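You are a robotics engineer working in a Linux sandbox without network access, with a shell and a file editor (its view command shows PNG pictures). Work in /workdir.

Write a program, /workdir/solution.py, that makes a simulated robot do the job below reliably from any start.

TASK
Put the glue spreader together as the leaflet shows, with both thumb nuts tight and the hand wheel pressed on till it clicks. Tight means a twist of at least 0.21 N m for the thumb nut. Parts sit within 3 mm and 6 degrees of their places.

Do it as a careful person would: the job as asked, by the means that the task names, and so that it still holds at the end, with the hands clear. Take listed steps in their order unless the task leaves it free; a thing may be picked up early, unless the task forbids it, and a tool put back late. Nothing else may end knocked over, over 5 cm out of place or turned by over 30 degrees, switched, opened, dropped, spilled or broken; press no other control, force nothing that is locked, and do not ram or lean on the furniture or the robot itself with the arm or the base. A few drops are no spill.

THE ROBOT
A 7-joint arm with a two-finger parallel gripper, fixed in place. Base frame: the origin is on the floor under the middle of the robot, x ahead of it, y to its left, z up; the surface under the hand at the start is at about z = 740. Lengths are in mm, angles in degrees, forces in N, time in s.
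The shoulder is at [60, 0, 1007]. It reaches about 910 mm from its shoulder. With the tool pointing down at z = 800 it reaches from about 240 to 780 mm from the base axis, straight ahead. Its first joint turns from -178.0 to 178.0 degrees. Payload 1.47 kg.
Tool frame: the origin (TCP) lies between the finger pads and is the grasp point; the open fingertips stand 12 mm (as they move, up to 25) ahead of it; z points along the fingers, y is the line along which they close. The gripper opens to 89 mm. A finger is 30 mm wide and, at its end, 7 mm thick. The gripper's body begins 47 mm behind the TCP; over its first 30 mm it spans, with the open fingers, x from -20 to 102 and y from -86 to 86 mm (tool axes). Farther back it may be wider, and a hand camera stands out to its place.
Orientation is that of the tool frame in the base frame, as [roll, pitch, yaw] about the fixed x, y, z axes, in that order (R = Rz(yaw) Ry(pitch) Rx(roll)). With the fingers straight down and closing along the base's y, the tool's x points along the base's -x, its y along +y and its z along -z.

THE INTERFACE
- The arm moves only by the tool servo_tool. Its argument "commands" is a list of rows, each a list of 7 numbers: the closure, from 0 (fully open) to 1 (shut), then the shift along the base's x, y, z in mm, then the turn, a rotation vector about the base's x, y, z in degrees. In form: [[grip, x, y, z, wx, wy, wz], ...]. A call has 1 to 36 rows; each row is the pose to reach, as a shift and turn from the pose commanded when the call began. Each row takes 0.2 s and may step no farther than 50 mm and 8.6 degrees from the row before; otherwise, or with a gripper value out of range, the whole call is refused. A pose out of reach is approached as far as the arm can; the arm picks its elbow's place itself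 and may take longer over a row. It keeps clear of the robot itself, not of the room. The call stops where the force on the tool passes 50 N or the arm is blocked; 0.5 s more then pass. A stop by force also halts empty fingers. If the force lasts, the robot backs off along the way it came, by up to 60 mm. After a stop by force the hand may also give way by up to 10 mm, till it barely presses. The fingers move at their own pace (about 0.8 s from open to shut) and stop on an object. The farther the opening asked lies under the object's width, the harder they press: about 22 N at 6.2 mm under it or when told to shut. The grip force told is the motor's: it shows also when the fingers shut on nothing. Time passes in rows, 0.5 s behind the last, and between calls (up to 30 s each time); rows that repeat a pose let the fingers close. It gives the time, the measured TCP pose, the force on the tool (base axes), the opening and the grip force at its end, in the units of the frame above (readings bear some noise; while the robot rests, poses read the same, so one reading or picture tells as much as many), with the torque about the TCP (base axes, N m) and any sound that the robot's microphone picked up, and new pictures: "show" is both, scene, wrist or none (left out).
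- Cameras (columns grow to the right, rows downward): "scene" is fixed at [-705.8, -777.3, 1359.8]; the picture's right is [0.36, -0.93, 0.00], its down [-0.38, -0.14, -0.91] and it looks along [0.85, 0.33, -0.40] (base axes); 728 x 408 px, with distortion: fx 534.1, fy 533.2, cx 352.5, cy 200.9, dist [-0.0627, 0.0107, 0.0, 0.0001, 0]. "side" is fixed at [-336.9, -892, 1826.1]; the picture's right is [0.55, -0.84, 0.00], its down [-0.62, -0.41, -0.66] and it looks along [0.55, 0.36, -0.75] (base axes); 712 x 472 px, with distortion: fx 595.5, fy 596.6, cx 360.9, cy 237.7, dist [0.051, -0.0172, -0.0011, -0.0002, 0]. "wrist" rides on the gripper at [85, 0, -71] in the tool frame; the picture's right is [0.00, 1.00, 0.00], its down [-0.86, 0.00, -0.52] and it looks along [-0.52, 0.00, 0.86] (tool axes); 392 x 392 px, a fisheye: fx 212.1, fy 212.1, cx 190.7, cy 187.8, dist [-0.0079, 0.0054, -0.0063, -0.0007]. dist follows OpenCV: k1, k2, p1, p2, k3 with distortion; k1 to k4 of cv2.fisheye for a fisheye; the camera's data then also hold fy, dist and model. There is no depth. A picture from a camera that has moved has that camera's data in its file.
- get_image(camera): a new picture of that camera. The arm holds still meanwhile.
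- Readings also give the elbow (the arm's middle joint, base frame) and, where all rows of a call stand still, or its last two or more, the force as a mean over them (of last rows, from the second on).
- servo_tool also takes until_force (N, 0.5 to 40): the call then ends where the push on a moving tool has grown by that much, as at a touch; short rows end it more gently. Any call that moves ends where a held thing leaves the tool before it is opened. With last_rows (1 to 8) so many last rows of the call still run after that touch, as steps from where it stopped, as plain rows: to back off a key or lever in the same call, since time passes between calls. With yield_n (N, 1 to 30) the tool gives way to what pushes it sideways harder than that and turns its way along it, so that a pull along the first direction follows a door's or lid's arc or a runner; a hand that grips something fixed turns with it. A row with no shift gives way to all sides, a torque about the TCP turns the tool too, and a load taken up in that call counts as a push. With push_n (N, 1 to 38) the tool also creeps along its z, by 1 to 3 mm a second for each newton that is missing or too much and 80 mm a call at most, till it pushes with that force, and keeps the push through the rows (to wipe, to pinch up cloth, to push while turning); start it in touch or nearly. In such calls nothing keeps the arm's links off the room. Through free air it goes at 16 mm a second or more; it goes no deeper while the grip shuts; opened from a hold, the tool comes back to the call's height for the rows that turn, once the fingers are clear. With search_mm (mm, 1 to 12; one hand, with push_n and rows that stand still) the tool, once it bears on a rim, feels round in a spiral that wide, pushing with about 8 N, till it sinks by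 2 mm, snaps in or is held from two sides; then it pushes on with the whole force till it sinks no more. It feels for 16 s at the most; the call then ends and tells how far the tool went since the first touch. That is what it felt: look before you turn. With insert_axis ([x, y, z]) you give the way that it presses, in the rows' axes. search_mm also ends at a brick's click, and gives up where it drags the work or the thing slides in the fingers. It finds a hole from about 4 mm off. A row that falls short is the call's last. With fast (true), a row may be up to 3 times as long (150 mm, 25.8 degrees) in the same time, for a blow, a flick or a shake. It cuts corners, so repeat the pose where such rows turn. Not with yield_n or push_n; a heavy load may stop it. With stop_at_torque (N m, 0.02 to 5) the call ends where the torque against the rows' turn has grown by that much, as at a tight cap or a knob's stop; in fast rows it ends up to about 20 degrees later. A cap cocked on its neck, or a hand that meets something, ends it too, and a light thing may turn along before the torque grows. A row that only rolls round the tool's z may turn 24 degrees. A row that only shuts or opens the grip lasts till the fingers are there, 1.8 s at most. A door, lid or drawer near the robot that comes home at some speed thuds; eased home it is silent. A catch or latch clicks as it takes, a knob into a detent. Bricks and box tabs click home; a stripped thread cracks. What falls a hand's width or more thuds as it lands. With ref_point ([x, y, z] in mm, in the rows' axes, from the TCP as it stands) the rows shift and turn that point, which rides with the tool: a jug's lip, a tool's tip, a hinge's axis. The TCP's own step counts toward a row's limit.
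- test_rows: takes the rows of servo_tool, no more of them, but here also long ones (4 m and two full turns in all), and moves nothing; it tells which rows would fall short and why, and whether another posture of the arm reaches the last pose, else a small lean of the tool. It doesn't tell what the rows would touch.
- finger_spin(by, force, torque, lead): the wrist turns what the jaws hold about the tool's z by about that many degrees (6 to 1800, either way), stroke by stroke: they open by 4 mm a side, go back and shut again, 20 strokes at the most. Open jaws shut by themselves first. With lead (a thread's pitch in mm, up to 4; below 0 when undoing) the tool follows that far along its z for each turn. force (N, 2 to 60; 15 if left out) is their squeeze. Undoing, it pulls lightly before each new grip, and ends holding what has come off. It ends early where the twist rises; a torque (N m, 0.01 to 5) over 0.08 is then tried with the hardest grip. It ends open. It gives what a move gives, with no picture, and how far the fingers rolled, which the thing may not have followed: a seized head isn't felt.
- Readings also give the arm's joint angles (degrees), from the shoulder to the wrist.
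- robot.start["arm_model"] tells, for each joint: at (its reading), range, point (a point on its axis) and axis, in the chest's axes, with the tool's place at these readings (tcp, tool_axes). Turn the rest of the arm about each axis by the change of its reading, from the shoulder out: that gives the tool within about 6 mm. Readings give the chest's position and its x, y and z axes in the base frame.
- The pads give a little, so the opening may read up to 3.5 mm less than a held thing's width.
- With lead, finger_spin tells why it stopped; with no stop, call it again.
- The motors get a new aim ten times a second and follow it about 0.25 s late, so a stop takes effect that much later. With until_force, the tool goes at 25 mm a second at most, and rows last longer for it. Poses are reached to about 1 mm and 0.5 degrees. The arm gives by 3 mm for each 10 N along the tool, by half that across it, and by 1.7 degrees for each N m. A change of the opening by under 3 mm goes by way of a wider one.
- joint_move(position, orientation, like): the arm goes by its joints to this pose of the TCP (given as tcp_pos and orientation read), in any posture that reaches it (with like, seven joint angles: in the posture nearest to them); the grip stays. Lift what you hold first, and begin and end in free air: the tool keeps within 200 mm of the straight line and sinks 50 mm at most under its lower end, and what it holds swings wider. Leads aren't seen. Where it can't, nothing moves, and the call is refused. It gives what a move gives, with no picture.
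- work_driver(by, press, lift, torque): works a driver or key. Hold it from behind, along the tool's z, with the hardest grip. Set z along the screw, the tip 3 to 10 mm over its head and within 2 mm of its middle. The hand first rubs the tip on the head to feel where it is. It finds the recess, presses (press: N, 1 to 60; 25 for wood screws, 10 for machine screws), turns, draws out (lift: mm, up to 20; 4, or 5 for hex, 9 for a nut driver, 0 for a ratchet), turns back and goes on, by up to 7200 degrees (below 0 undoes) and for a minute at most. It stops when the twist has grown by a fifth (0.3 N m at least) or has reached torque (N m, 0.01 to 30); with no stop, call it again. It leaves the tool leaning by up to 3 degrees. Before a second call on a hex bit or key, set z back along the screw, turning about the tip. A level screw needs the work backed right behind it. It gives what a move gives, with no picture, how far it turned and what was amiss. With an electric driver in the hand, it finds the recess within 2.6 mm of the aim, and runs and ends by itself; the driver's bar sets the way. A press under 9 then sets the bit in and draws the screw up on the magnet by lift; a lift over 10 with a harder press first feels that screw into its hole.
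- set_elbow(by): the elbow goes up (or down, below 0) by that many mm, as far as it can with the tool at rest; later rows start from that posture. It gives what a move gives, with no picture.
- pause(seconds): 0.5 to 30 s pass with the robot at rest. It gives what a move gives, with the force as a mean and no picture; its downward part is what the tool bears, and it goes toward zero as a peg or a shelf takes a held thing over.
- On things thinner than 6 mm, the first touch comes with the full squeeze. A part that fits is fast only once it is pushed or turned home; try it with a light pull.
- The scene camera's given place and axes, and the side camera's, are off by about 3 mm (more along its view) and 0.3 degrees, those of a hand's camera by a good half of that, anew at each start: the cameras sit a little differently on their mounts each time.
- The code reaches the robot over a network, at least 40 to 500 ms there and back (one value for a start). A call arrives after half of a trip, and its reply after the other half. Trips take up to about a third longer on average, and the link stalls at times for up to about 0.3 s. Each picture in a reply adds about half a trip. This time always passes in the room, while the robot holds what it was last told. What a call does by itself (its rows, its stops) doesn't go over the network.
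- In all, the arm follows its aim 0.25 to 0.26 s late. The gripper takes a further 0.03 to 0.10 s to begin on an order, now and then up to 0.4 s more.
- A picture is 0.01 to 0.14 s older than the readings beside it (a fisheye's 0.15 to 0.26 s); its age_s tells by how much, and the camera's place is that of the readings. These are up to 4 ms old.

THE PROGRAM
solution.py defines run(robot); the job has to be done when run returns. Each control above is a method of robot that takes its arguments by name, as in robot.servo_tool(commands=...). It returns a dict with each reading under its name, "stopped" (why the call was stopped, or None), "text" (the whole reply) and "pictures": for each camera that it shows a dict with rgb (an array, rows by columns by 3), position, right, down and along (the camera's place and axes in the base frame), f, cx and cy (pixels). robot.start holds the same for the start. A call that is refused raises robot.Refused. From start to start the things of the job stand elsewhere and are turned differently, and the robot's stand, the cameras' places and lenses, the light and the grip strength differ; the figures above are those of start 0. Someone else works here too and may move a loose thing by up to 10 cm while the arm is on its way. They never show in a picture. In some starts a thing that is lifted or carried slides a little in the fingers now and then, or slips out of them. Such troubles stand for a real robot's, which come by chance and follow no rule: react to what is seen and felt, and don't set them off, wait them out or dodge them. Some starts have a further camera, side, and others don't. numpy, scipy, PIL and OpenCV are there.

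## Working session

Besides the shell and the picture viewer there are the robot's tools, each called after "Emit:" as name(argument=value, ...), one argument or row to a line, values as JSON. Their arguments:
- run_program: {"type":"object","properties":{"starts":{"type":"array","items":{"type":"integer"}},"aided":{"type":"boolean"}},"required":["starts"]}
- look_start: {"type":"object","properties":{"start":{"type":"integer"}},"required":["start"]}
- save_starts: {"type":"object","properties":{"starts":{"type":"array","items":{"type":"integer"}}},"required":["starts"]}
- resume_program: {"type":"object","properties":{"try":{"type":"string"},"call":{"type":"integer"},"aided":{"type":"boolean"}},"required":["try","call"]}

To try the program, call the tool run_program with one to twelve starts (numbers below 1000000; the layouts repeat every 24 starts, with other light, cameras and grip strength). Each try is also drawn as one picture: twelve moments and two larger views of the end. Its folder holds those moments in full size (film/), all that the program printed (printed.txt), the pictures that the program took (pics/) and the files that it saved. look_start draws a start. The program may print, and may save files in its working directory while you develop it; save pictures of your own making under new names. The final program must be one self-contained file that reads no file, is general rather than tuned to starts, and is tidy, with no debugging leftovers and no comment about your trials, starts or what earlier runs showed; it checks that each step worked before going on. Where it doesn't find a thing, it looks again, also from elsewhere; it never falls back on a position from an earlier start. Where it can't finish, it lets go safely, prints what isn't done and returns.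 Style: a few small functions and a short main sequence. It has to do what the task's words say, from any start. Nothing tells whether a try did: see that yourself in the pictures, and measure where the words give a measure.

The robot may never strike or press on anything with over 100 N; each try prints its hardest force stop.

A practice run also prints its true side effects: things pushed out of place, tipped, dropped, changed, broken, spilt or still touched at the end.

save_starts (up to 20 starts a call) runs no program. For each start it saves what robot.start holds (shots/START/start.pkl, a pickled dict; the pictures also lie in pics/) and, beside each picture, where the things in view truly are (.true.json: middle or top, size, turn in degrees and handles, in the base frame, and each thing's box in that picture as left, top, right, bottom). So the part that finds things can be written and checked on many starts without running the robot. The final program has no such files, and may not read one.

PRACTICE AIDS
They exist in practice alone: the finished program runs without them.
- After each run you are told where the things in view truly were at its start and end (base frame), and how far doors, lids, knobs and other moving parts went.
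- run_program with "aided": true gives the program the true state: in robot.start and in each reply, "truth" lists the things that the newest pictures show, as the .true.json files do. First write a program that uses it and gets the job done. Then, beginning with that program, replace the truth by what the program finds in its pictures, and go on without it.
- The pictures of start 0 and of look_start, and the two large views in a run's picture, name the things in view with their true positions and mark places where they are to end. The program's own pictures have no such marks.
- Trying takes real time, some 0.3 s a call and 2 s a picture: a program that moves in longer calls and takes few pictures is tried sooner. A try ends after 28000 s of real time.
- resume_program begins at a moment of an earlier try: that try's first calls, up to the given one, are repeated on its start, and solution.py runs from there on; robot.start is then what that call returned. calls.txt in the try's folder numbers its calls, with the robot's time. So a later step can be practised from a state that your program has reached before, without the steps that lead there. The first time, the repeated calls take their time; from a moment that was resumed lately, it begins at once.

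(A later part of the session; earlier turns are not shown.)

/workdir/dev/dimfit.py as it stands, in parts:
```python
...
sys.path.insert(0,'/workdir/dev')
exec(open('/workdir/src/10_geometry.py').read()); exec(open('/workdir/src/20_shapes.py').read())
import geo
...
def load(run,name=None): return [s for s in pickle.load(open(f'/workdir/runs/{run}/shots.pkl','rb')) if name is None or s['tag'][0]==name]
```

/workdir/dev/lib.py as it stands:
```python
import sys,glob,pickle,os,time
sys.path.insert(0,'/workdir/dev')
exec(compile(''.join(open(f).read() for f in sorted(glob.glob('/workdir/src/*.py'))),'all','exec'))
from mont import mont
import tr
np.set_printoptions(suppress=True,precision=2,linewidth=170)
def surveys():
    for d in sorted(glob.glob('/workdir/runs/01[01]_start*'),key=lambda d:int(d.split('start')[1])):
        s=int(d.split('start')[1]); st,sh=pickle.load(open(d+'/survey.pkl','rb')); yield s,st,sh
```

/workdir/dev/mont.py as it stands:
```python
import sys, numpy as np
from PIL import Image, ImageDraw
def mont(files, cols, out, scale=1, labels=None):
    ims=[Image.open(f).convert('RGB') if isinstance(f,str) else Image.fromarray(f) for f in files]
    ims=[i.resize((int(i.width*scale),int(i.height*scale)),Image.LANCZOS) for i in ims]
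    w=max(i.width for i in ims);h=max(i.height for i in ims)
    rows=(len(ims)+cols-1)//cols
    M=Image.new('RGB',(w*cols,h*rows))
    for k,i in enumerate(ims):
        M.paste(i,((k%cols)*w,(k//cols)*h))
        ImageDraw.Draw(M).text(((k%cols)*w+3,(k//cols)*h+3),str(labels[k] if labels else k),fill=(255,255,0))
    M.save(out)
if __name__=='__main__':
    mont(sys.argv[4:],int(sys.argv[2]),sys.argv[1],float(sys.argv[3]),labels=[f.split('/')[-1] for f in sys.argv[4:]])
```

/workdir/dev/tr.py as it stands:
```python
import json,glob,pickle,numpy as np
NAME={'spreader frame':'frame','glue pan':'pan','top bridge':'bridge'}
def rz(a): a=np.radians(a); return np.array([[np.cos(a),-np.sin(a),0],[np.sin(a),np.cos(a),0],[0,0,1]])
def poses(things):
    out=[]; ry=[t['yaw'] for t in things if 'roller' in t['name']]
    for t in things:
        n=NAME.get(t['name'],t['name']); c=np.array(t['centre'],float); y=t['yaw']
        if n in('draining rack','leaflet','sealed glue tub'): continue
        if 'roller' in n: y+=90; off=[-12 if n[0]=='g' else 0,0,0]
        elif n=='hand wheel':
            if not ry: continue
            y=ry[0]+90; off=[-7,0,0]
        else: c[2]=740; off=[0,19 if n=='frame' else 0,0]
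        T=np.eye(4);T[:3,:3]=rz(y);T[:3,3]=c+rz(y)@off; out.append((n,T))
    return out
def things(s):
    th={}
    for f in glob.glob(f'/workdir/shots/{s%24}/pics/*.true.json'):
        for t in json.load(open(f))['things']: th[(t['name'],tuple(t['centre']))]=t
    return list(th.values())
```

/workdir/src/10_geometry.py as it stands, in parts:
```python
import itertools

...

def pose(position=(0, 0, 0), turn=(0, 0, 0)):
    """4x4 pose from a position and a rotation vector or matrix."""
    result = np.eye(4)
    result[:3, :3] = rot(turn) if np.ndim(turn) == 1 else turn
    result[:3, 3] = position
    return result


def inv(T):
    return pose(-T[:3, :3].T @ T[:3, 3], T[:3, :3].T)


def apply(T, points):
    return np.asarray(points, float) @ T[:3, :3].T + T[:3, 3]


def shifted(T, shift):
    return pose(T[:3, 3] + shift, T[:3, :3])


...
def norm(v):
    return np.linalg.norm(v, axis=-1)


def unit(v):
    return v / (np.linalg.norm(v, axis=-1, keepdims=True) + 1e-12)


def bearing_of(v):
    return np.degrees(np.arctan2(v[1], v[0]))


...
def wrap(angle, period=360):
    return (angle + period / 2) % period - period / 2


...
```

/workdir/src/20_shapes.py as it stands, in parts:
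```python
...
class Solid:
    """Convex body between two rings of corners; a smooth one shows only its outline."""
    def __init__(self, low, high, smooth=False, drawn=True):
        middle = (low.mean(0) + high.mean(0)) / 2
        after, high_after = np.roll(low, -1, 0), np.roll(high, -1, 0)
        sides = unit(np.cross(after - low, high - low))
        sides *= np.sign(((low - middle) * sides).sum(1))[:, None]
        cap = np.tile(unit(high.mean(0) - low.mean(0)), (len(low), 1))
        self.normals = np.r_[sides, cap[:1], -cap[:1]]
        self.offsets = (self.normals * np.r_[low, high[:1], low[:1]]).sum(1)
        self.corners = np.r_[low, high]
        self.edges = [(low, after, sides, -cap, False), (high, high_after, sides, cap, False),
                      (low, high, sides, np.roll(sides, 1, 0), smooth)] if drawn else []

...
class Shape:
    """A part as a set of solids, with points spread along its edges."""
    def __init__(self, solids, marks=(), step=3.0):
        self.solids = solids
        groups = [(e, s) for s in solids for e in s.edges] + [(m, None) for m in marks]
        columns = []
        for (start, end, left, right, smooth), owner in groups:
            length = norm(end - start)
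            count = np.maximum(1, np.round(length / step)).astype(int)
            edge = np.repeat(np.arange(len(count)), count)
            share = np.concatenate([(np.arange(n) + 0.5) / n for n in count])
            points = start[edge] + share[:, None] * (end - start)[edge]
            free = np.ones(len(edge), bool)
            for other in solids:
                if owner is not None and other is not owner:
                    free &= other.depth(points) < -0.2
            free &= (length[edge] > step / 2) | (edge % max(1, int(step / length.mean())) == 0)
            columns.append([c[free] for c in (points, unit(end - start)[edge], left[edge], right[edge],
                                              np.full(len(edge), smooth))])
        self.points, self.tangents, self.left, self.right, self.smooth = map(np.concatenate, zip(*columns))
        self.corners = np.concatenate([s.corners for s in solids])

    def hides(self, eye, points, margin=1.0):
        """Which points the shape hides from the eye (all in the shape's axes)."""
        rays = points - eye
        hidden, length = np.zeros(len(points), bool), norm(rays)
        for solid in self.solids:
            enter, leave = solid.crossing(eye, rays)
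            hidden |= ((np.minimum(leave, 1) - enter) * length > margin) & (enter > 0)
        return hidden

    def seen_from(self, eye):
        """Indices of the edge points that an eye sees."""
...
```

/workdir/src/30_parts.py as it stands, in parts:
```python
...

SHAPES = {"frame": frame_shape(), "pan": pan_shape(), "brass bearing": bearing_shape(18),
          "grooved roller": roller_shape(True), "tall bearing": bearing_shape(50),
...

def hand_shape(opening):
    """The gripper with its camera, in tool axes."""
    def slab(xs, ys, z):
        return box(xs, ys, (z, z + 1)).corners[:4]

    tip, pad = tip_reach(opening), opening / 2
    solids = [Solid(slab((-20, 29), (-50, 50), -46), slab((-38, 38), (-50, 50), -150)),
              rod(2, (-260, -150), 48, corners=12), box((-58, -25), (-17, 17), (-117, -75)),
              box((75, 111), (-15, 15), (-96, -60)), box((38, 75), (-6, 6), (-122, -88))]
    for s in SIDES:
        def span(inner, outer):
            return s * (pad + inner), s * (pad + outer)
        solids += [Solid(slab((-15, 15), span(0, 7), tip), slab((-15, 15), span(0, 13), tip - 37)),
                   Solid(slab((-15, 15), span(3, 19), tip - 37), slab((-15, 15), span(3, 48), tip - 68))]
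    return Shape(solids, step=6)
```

```bash
cd /workdir && cat > src/40_vision.py <<'E'
# ---------------------------------------------------------------- seeing

# Ranges of log(red / green), log(blue / green) and log(green), each counted from the bench's own.
COLOURS = {"green": ((-9, -0.65), (-0.1, 1.2), (-9, 9)), "yellow": ((-0.25, 0.8), (-9, -0.4), (-9, 9)),
           "red": ((0.8, 9), (-0.2, 9), (-9, 9)), "pale": ((-0.62, -0.1), (0.3, 1.3), (-1.3, 9)),
           "dark": ((-0.62, 0.2), (0.25, 1.3), (-9, -1.0)), "wood": ((-0.15, 0.5), (-0.4, 0.25), (-9, 9))}
ON_BENCH = np.array([50, 50, 0.02, 0.01, 0.01, 30])  # how far a fit may shift (mm) and turn (degrees) a thing


class View:
    """One picture of the hand's fisheye camera."""

    def __init__(self, picture, tool, opening):
        self.light = (picture["rgb"].astype(np.float32) / 255) ** 2.2
        logs = np.log(cv2.GaussianBlur(self.light, (0, 0), 0.8) + 0.002)
        self.tint = logs[..., [0, 2, 1]] - logs[..., 1:2] * (1, 1, 0)
        axes = np.array([picture[k] for k in ("right", "down", "along")], float).T
        self.told = self.eye = pose(picture["position"], Rotation.from_matrix(axes).as_matrix())
        self.focal, self.centre = np.array([[picture["f"], picture["fy"]], [picture["cx"], picture["cy"]]], float)
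        self.bend = [*picture["dist"][::-1], 1]
        self.tool, self.size = tool, np.array(self.light.shape[1::-1])
        self.pixels = np.dstack(np.meshgrid(*map(np.arange, self.size)))
        far = self.eye[:3, 3] + 300 * self.rays(self.pixels[1::3, 1::3])
        hand = hand_shape(round(opening)).hides(apply(inv(tool), self.eye[:3, 3]), apply(inv(tool), far.reshape(-1, 3)))
        hand = cv2.resize(hand.reshape(far.shape[:2]).astype(np.uint8), self.size, interpolation=cv2.INTER_NEAREST)
        self.lit = norm(self.pixels - self.centre) < 0.97 * self.focal[0]
        self.open = self.lit & (cv2.dilate(hand, np.ones((7, 7))) == 0)
        self.opening = opening

    def project(self, points):
        local = apply(inv(self.eye), points)
        off_axis = norm(local[..., :2]) + 1e-9
        angle = np.minimum(np.arctan2(off_axis, local[..., 2]), 1.35)
        return self.centre + self.focal * local[..., :2] * (angle * np.polyval(self.bend, angle ** 2) / off_axis)[..., None]

    def rays(self, pixels):
        flat = (np.asarray(pixels, float) - self.centre) / self.focal
        bent = angle = norm(flat) + 1e-9
        for _ in range(3):
            angle = bent / np.polyval(self.bend, np.minimum(angle, 1.1) ** 2)
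        return np.concatenate([flat * (np.sin(angle) / bent)[..., None], np.cos(angle)[..., None]], -1) @ self.eye[:3, :3].T

    def on_level(self, pixels, height):
        rays = self.rays(pixels)
        return self.eye[:3, 3] + rays * ((height - self.eye[2, 3]) / np.minimum(rays[..., 2:], -0.05))

    def coloured(self, colour, bench_tint):
        low, high = np.array(COLOURS[colour]).T + bench_tint
        return ((self.tint > low) & (self.tint < high)).all(-1)

    def outline(self, shape, T):
        """The pixels that a shape covers."""
        mask = np.zeros(self.size[::-1], np.uint8)
        for solid in shape.solids:
            corners = np.round(16 * self.project(apply(T, solid.skin))).astype(np.int32)
            cv2.fillConvexPoly(mask, cv2.convexHull(corners), 1, shift=4)
        return mask > 0

    def edge_offsets(self, pixels, normals, reach):
        """How far along each normal the nearest strong edge lies, and its contrast."""
        steps = np.arange(-reach - 1, reach + 1.01, 0.5)
        across = pixels[:, None] + steps[:, None] * normals[:, None]
        lines = [(across + k * normals[:, None, ::-1] * (1, -1)).astype(np.float32) for k in (-1, 0, 1)]
        profile = sum(cv2.remap(self.light, q[..., 0], q[..., 1], cv2.INTER_CUBIC) for q in lines) / 3
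        slope, steps = norm(profile[:, 2:] - profile[:, :-2]), steps[1:-1]
        peaks = (slope[:, 1:-1] >= slope[:, 2:]) & (slope[:, 1:-1] > slope[:, :-2])
        merit = peaks * slope[:, 1:-1] * np.exp(-(steps[1:-1] / reach) ** 2)
        row, best = np.arange(len(pixels)), merit.argmax(1) + 1
        before, at, after = (slope[row, best + k] for k in (-1, 0, 1))
        offsets = steps[best] + np.clip(0.25 * (before - after) / (before - 2 * at + after - 1e-9), -0.25, 0.25)
        return offsets, (merit.max(1) > 0) * 0.6 * at / (norm(profile[row, best + 1]) + 0.02) ** 0.55

    def edges(self, shape, T, covers, reach):
        """A shape's visible edge points, with pixel offset, weight, and pixels gained per mm of shift."""
        eye = self.eye[:3, 3]
        shown = shape.seen_from(apply(inv(T), eye))
        pixels = self.project(apply(T, shape.points[shown]))
        shown = shown[(norm(pixels - self.centre) < 0.97 * self.focal[0]) & ((pixels > 5) & (pixels < self.size - 6)).all(1)]
        for cover, at in [(hand_shape(round(self.opening)), self.tool), *covers]:
            shown = shown[~cover.hides(apply(inv(at), eye), apply(inv(at) @ T, shape.points[shown]))]
        points = apply(T, shape.points[shown])
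        if not len(points):
            return points, np.zeros(0), np.zeros(0), points
        pixels = self.project(points)
        flow = np.stack([self.project(points + 0.1 * axis) - pixels for axis in (X, Y, Z)], 1) / 0.1
        normals = unit(np.einsum("ni,nij->nj", shape.tangents[shown] @ T[:3, :3].T, flow))[:, ::-1] * (1, -1)
        offsets, contrast = self.edge_offsets(pixels, normals, reach)
        return points, offsets, np.clip((contrast - 0.008) / 0.04, 0, 1), np.einsum("nij,nj->ni", flow, normals)


def twist_rows(points, gain, T):
    """How the offsets change as the points shift and turn with the axes T."""
    return np.c_[gain @ T[:3, :3], np.radians(np.cross(points - T[:3, 3], gain)) @ T[:3, :3]]


def robust_solve(rows, offsets, weights, freedom, tolerance):
    step = np.zeros(rows.shape[1])
    for _ in range(6):
        weighted = rows.T * weights / (1 + ((offsets - rows @ step) / tolerance) ** 2)
        step = np.linalg.solve(weighted @ rows + np.diag(freedom ** -2.0), weighted @ offsets)
    return step


def fit(views, shape, T, covers=(), freedom=ON_BENCH, axes=np.eye(3), reaches=(5, 3, 2, 1.5)):
    """Lay a shape's edges on the pictures; returns its pose and the share of edges that match."""
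    for reach in reaches:
        points, offsets, weights, gain = map(np.concatenate, zip(*(v.edges(shape, T, covers, reach) for v in views)))
        if len(points) < 12:
            return T, 0.0
        pivot = pose(apply(T, shape.middle), axes)
        rows = twist_rows(points, gain, pivot)
        step = robust_solve(rows, offsets, weights, freedom, max(0.3, reach / 5))
        T = pivot @ pose(step[:3], step[3:]) @ inv(pivot) @ T
    return T, float(np.mean(weights * np.exp(-((offsets - rows @ step) / 0.7) ** 2)))


def fit_mount(views, shape, T, covers):
    """Fit the camera's seat on the hand along with the pose of a thing seen from several sides."""
    mount = inv(views[0].told) @ views[0].eye
    for reach in (5, 4, 3, 2, 2, 1.5):
        parts = []
        for view in views:
            view.eye = view.told @ mount
            points, offsets, weights, gain = view.edges(shape, T, covers, reach)
            parts.append((np.c_[twist_rows(points, gain, T), -twist_rows(points, gain, view.eye)], offsets, weights))
        freedom = np.r_[50, 50, 0.3, 0.01, 0.01, 30, [4] * 3, [0.7] * 3]
        step = robust_solve(*map(np.concatenate, zip(*parts)), freedom, max(0.3, reach / 5))
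        T, mount = T @ pose(step[:3], step[3:6]), mount @ pose(step[6:9], step[9:])
    return T, mount


def blobs(view, mask, height, least):
    """Where the patches of a mask lie if they are at this height, largest first."""
    _, _, stats, centres = cv2.connectedComponentsWithStats(cv2.morphologyEx(mask.astype(np.uint8), cv2.MORPH_CLOSE, np.ones((3, 3))))
    points = view.on_level(centres[1:], height)
    areas = stats[1:, cv2.CC_STAT_AREA] * (norm(points - view.eye[:3, 3]) / view.focal[0]) ** 2
    return [points[i] for i in np.argsort(-areas) if areas[i] > least]


def slide_outline(view, evidence, shape, T, reach):
    """Shift a pose so that its outline holds the most evidence and its surround the least."""
    inside = view.outline(shape, T).astype(np.uint8)
    surround = cv2.dilate(inside, np.ones((7, 7))) - inside
    left, top, width, height = cv2.boundingRect(inside + surround)
    if inside.sum() < 20 or not surround.any():
        return T, 0.0
    template = (inside / inside.sum() - 0.7 * surround / surround.sum())[top:top + height, left:left + width]
    window = np.pad(evidence, reach)[top:top + height + 2 * reach, left:left + width + 2 * reach]
    _, score, _, shift = cv2.minMaxLoc(cv2.matchTemplate(window, template.astype(np.float32), cv2.TM_CCORR))
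    middle = apply(T, shape.middle)
    return shifted(T, view.on_level(view.project(middle) + shift - reach, middle[2]) - middle), score
E
python3 - <<'E'
import re
p='/workdir/src/20_shapes.py'; s=open(p).read()
s=s.replace("""        self.corners = np.r_[low, high]
""","""        self.corners = np.r_[low, high]
        self.skin = np.concatenate([self.corners, (low + high) / 2, (low + after) / 2, (high + high_after) / 2])
""")
s=s.replace("""        self.corners = np.concatenate([s.corners for s in solids])
""","""        self.corners = np.concatenate([s.corners for s in solids])
        self.middle = (self.corners.min(0) + self.corners.max(0)) / 2
        self.radius = norm(self.corners - self.middle).max()
""")
s=s.replace("""        hidden, length = np.zeros(len(points), bool), norm(rays)
        for solid in self.solids:
""","""        hidden, length = np.zeros(len(points), bool), norm(rays)
        if not (norm(np.cross(self.middle - eye, rays)) < self.radius * length).any():
            return hidden
        for solid in self.solids:
""")
open(p,'w').write(s)
p='/workdir/src/30_parts.py'; s=open(p).read()
s=s.replace("def hand_shape(opening):","@functools.cache\ndef hand_shape(opening):")
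s=s.replace('''SHAPES = {"frame"''','''def leaflet_shape():
    side = np.array([(0, 0, 0), (0, 111, 275), (0, 130, 0)], float)
    return Shape([Solid(side - 210 * X, side + 210 * X)], step=8)


SHAPES = {"leaflet": leaflet_shape(), "frame"''')
open(p,'w').write(s)
p='/workdir/src/10_geometry.py'; s=open(p).read()
s=s.replace("import itertools","import functools\nimport itertools")
open(p,'w').write(s)
E
cat > dev/t.py <<'E'
exec(open('/workdir/dev/lib.py').read())
ims=[]
PAL={'green':(0,200,0),'yellow':(255,255,0),'red':(255,0,0),'pale':(255,255,255),'dark':(0,0,255),'wood':(90,60,30)}
for s,st,sh in surveys():
    if s not in (1,2,8,21): continue
    t0=time.time()
    vs=[View(c,c['tool'],c['width']) for c in sh]
    t=np.concatenate([v.tint[v.open] for v in vs]); b=np.median(t[(t[:,0]>.25)&(t[:,1]<-.4)&(t[:,1]>-1.5)],0); print(b,time.time()-t0)
    for v,c in list(zip(vs,sh))[1:5]:
        im=np.zeros((392,392,3),np.uint8)
        for k,col in PAL.items(): im[v.coloured(k,b)]=col
        im[~v.open]=c['rgb'][~v.open]
        ims.append(im)
mont(ims,4,'dev/m.png')
E
python3 dev/t.py
```

```text
[ 0.44 -0.85 -1.77] 0.6141881942749023
[ 0.37 -0.83 -1.9 ] 0.5409591197967529
[ 0.68 -0.94 -1.98] 0.5546000003814697
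[ 0.34 -0.79 -1.49] 0.5211362838745117
```

View /workdir/dev/m.png

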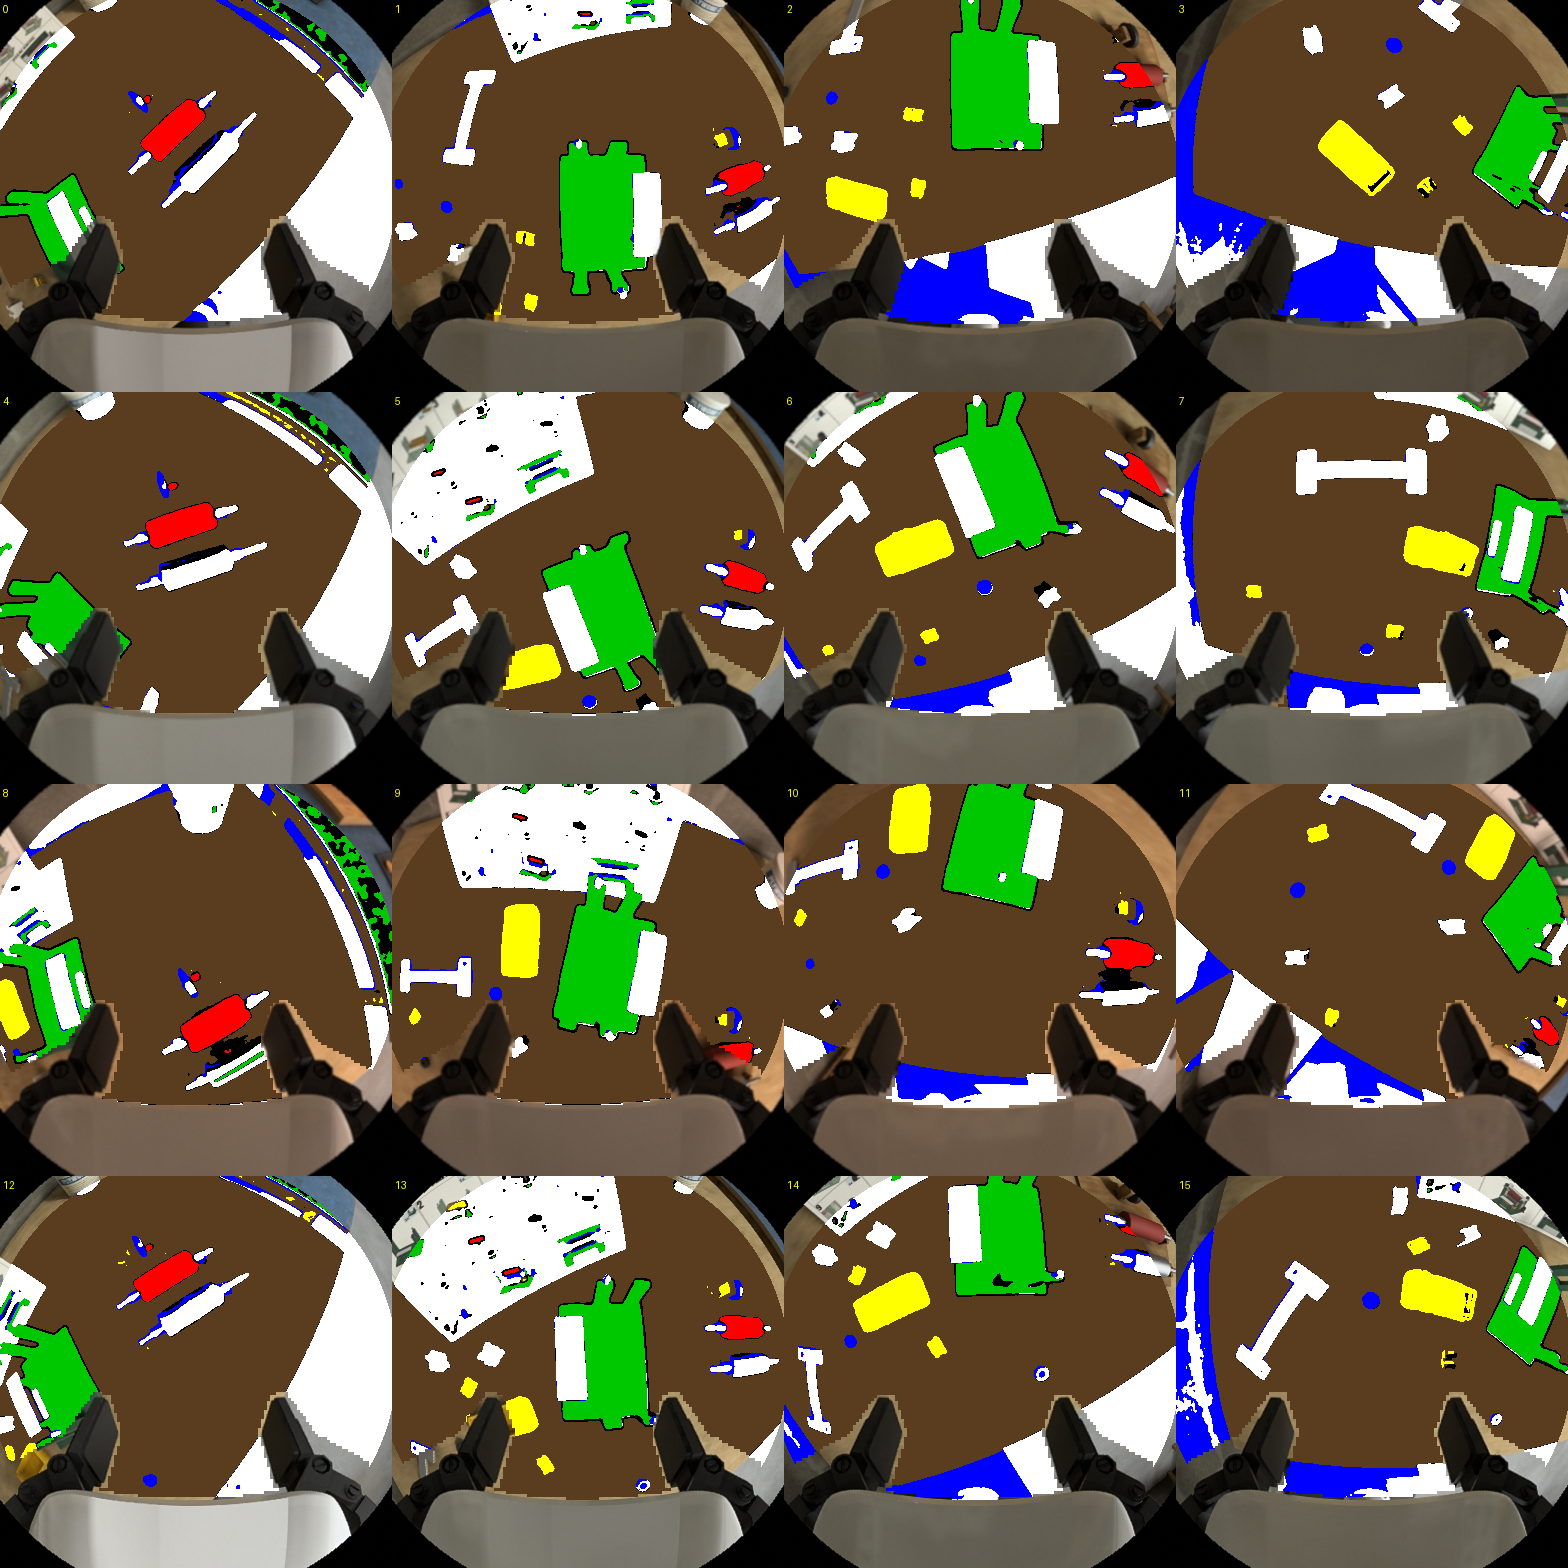

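```bash
cd /workdir && python3 - <<'E'
p='/workdir/src/40_vision.py'; s=open(p).read()
s=s.replace('''"red": ((0.8, 9), (-0.2, 9), (-9, 9)), "pale": ((-0.62, -0.1), (0.3, 1.3), (-1.3, 9)),
           "dark": ((-0.62, 0.2), (0.25, 1.3), (-9, -1.0)), "wood"''','''"red": ((0.8, 9), (-0.2, 9), (-9, 9)), "pale": ((-0.8, 0.1), (0.3, 1.3), (-1.6, 9)),
           "dark": ((-0.62, 0.2), (0.25, 1.3), (-9, -0.5)), "wood"''')
s=s.replace("0.97 * self.focal[0]","self.focal[0]")
s=s.replace('''        self.lit = norm(self.pixels - self.centre) < self.focal[0]
        self.open = self.lit & (cv2.dilate''','''        self.open = (norm(self.pixels - self.centre) < self.focal[0]) & (cv2.dilate''')
open(p,'w').write(s)
E
cat > src/45_find.py <<'E'
def agreement(views, masks, shape, T):
    """How well a pose's outlines match the colour masks (1: shown, 0: not, below 0: hidden) of all views."""
    counts = np.zeros((2, 2))
    for view, mask in zip(views, masks):
        inside = view.outline(shape, T)
        surround = (cv2.dilate(inside.astype(np.uint8), np.ones((9, 9))) > 0) & ~inside
        counts += [[(mask[zone] > 0).sum(), (mask[zone] >= 0).sum()] for zone in (inside, surround)]
    shares = counts[:, 0] / (counts[:, 1] + 20)
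    return shares[0] - 0.7 * shares[1]


def search(views, masks, shape, rests, covers, allowed):
    """Every pose in which the pictures may show a shape, as (score, pose), the best first."""
    found, volume = [], np.ptp(shape.corners, axis=0)
    least = 0.15 * np.prod(np.sort(volume)[:2])
    seeds = [(norm(view.project(point) - view.centre), point, view, mask) for view, mask in zip(views, masks)
             for point in blobs(view, mask > 0, apply(rests[0], shape.middle)[2], least)]
    for _, point, view, mask in sorted(seeds, key=lambda seed: seed[0]):
        if not allowed(point) or any(score > 0.4 and norm(apply(T, shape.middle) - point) < shape.radius for score, T in found):
            continue
        reach = int(4 + 0.5 * shape.radius * view.focal[0] / norm(point - view.eye[:3, 3]))
        evidence = np.where(mask < 0, 0.3, mask).astype(np.float32)
        starts = [shifted(rest, (point - apply(rest, shape.middle)) * (1, 1, 0)) for rest in rests]
        tries = sorted((slide_outline(view, evidence, shape, T, reach) for T in starts), key=lambda t: -t[1])
        for T, rough in tries[:4]:
            if rough > max(0.3, tries[0][1] - 0.12):
                T, _ = slide_outline(view, evidence, shape, T, reach // 2)
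                T, match = fit(views, shape, T, covers)
                found.append((match * agreement(views, masks, shape, T), T))
    return sorted(found, key=lambda f: -f[0])
E
cat > dev/t.py <<'E'
exec(open('/workdir/dev/lib.py').read())
SPEC={'leaflet':('pale',360,0,1),'frame':('green',360,0,1),'rubber roller':('red',180,39,1),'grooved roller':('pale',360,39,1),'hand wheel':('dark',360,47,1),'pan':('yellow',180,0,1),'bridge':('pale',180,0,1),'tall bearing':('pale',180,0,2),'brass bearing':('yellow',180,0,2),'thumb nut':('dark',36,0,2)}
sel=[int(a) for a in sys.argv[1:]]
for s,st,sh in surveys():
    if s not in sel: continue
    vs=[View(c,c['tool'],c['width']) for c in sh]
    t=np.concatenate([v.tint[v.open] for v in vs]); b=np.median(t[(t[:,0]>.25)&(t[:,1]<-.4)&(t[:,1]>-1.5)],0)
    truth=tr.poses(tr.things(s)); known=[]; print('START',s)
    for n,(col,per,z,cnt) in SPEC.items():
        t0=time.time(); shape=SHAPES[n]
        masks=[]
        for v in vs:
            m=v.coloured(col,b).astype(np.int8); hid=~v.open
            for k,T in known:
                o=v.outline(k,T)
                if k is SHAPES['leaflet']: m[o]=0
                else: hid=hid|o
            m[hid]=-1; masks.append(m)
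        rests=[pose(Z*(740+z),Z*y) for y in np.arange(0,per,12 if per>40 else 18)]
        f=search(vs,masks,shape,rests,known,lambda p:200<norm(p[:2]-[60,0])<1000)
        out=[]
        for sc,T in f:
            if all(norm(T[:3,3]-U[:3,3])>15 for _,U in out): out.append((sc,T))
        txt=[]
        for sc,T in out[:cnt+1]:
            tt=[U for m,U in truth if m==n]
            if tt:
                U=min(tt,key=lambda U:norm((U-T)[:3,3])); txt.append('%.2f d=%.1f a=%.1f'%(sc,norm((U-T)[:3,3]),wrap(bearing_of(T[:3,0])-bearing_of(U[:3,0]),per)))
            else: txt.append('%.2f %s %.1f'%(sc,T[:3,3].round(),bearing_of(T[:3,0])))
        print(' ',n,txt,'%.1fs'%(time.time()-t0))
        known+=[(shape,T) for sc,T in out[:cnt] if sc>.1]
E
export OMP_NUM_THREADS=1 OPENBLAS_NUM_THREADS=1; python3 dev/t.py 2 21
```

```text
START 2
  leaflet ['0.49 [ 812. -117.  740.] -85.0', '0.35 [ 942. -111.  740.] 95.0'] 4.3s
  frame ['0.31 d=1.7 a=0.2', '0.11 d=18.1 a=11.3'] 10.1s
  rubber roller ['0.27 d=3.7 a=0.1', '0.12 d=18.7 a=11.0'] 2.1s
  grooved roller ['0.27 d=1.7 a=0.6', '0.17 d=16.8 a=-178.6'] 30.2s
  hand wheel ['0.17 d=2.9 a=1.2', '0.16 d=1286.0 a=-91.9'] 16.9s
  pan ['0.48 d=1.2 a=-0.2'] 1.0s
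  bridge ['0.50 d=0.3 a=-0.5', '0.07 d=130.4 a=68.2'] 11.3s
  tall bearing ['0.47 d=0.8 a=-0.2', '0.28 d=0.8 a=0.4', '0.05 d=114.1 a=52.4'] 18.3s
  brass bearing ['0.33 d=2.0 a=-0.7', '0.30 d=1.5 a=3.2', '0.11 d=193.6 a=5.4'] 5.8s
  thumb nut ['0.38 d=2.1 a=-6.7', '0.33 d=2.7 a=6.5', '0.05 d=624.4 a=-9.3'] 6.7s
START 21
  leaflet ['0.24 [ 906. -273.  740.] 87.0', '0.22 [ 770. -278.  740.] -84.1'] 7.2s
  frame ['0.39 d=0.6 a=0.2', '0.14 d=39.5 a=-179.6'] 11.2s
  rubber roller ['0.32 d=2.8 a=2.9'] 1.1s
  grooved roller ['0.38 d=1.1 a=1.6', '0.25 d=23.4 a=-176.9'] 24.7s
  hand wheel ['0.26 d=0.9 a=0.1', '0.15 d=538.9 a=-19.3'] 15.1s
  pan ['0.40 d=2.1 a=-1.7', '0.12 d=47.3 a=85.7'] 4.1s
  bridge ['0.58 d=0.4 a=-0.3', '0.09 d=238.3 a=35.4'] 10.2s
  tall bearing ['0.58 d=0.3 a=0.1', '0.48 d=0.7 a=0.9', '0.37 d=668.6 a=0.9'] 10.9s
  brass bearing ['0.40 d=0.6 a=0.2', '0.33 d=0.7 a=1.2', '0.09 d=547.0 a=-83.9'] 4.4s
  thumb nut ['0.43 d=1.5 a=-4.1', '0.41 d=0.1 a=-0.1', '0.15 d=394.4 a=-16.3'] 2.6s
```

```bash
cd /workdir && cat > dev/t2.py <<'E'
exec(open('/workdir/dev/lib.py').read())
import geo
for r in ('004_start17','005_start5','005_start12','005_start15','005_start21','006_start5'):
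    sh=pickle.load(open(f'runs/{r}/shots.pkl','rb')); print(r,sorted({s.get('tag',('',))[0] for s in sh}))
for t in tr.things(12):
    if t['name'] in('draining rack','hand wheel'): print(t)
E
python3 dev/t2.py
```

```text
004_start17 ['']
005_start5 ['spreader frame']
005_start12 ['grooved roller', 'hand wheel']
005_start15 ['brass bearing', 'glue pan', 'tall bearing']
005_start21 ['thumb nut', 'top bridge']
006_start5 ['']
{'name': 'hand wheel', 'centre': [563.0, -58.0, 787.0], 'size': [56.0, 56.0, 34.0], 'yaw': 122.0, 'tilt': 90, 'foot_top_z': [759.0, 815.0], 'box': [508, 251, 533, 286]}
{'name': 'draining rack', 'centre': [485.0, -79.0, 771.0], 'size': [250.0, 240.0, 62.0], 'yaw': -76.0, 'tilt': 0, 'foot_top_z': [740.0, 802.0], 'box': [384, 254, 609, 389]}
```

```bash
cd /workdir && cat > dev/t2.py <<'E'
exec(open('/workdir/dev/lib.py').read())
sh=[c for c in pickle.load(open('runs/005_start12/shots.pkl','rb')) if c['tag'][0]=='hand wheel']
print([c['tag'] for c in sh])
T=[T for n,T in tr.poses(tr.things(12)) if n=='rubber roller'][0]; T=shifted(T,-39*Z)
def rack():
    so=[box((-125,125),(-116,124),(0,8))]
    so+=[box((s*84,s*96),(y-14,y+14),(8,42)) for s in SIDES for y in (0,-80)]
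    so+=[box((-40,-22),(69,99),(8,62))]
    return Shape(so,step=2)
R=rack(); ims=[]
for c in sh[::max(1,len(sh)//6)][:6]:
    v=View(c,pose(c['tcp'],c['R']),89)
    im=cv2.resize((255*(c['rgb']/255.)**.7).astype(np.uint8),None,fx=2,fy=2,interpolation=cv2.INTER_CUBIC)
    for p in v.project(apply(T,R.points[R.seen_from(apply(inv(T),v.eye[:3,3]))])): cv2.circle(im,tuple(np.round(p*2+.5).astype(int)),0,(0,255,255),-1)
    ims.append(im[40:640,90:690][::-1,::-1].copy())
mont(ims,3,'dev/m.png')
E
python3 dev/t2.py
```

```text
[('hand wheel', -135, 59), ('hand wheel', -135, 42), ('hand wheel', -90, 42), ('hand wheel', -90, 59), ('hand wheel', -45, 59), ('hand wheel', -45, 42), ('hand wheel', 0, 42), ('hand wheel', 0, 59), ('hand wheel', 45, 59), ('hand wheel', 45, 42), ('hand wheel', 90, 42), ('hand wheel', 90, 59), ('hand wheel', 135, 59), ('hand wheel', 135, 42)]
```

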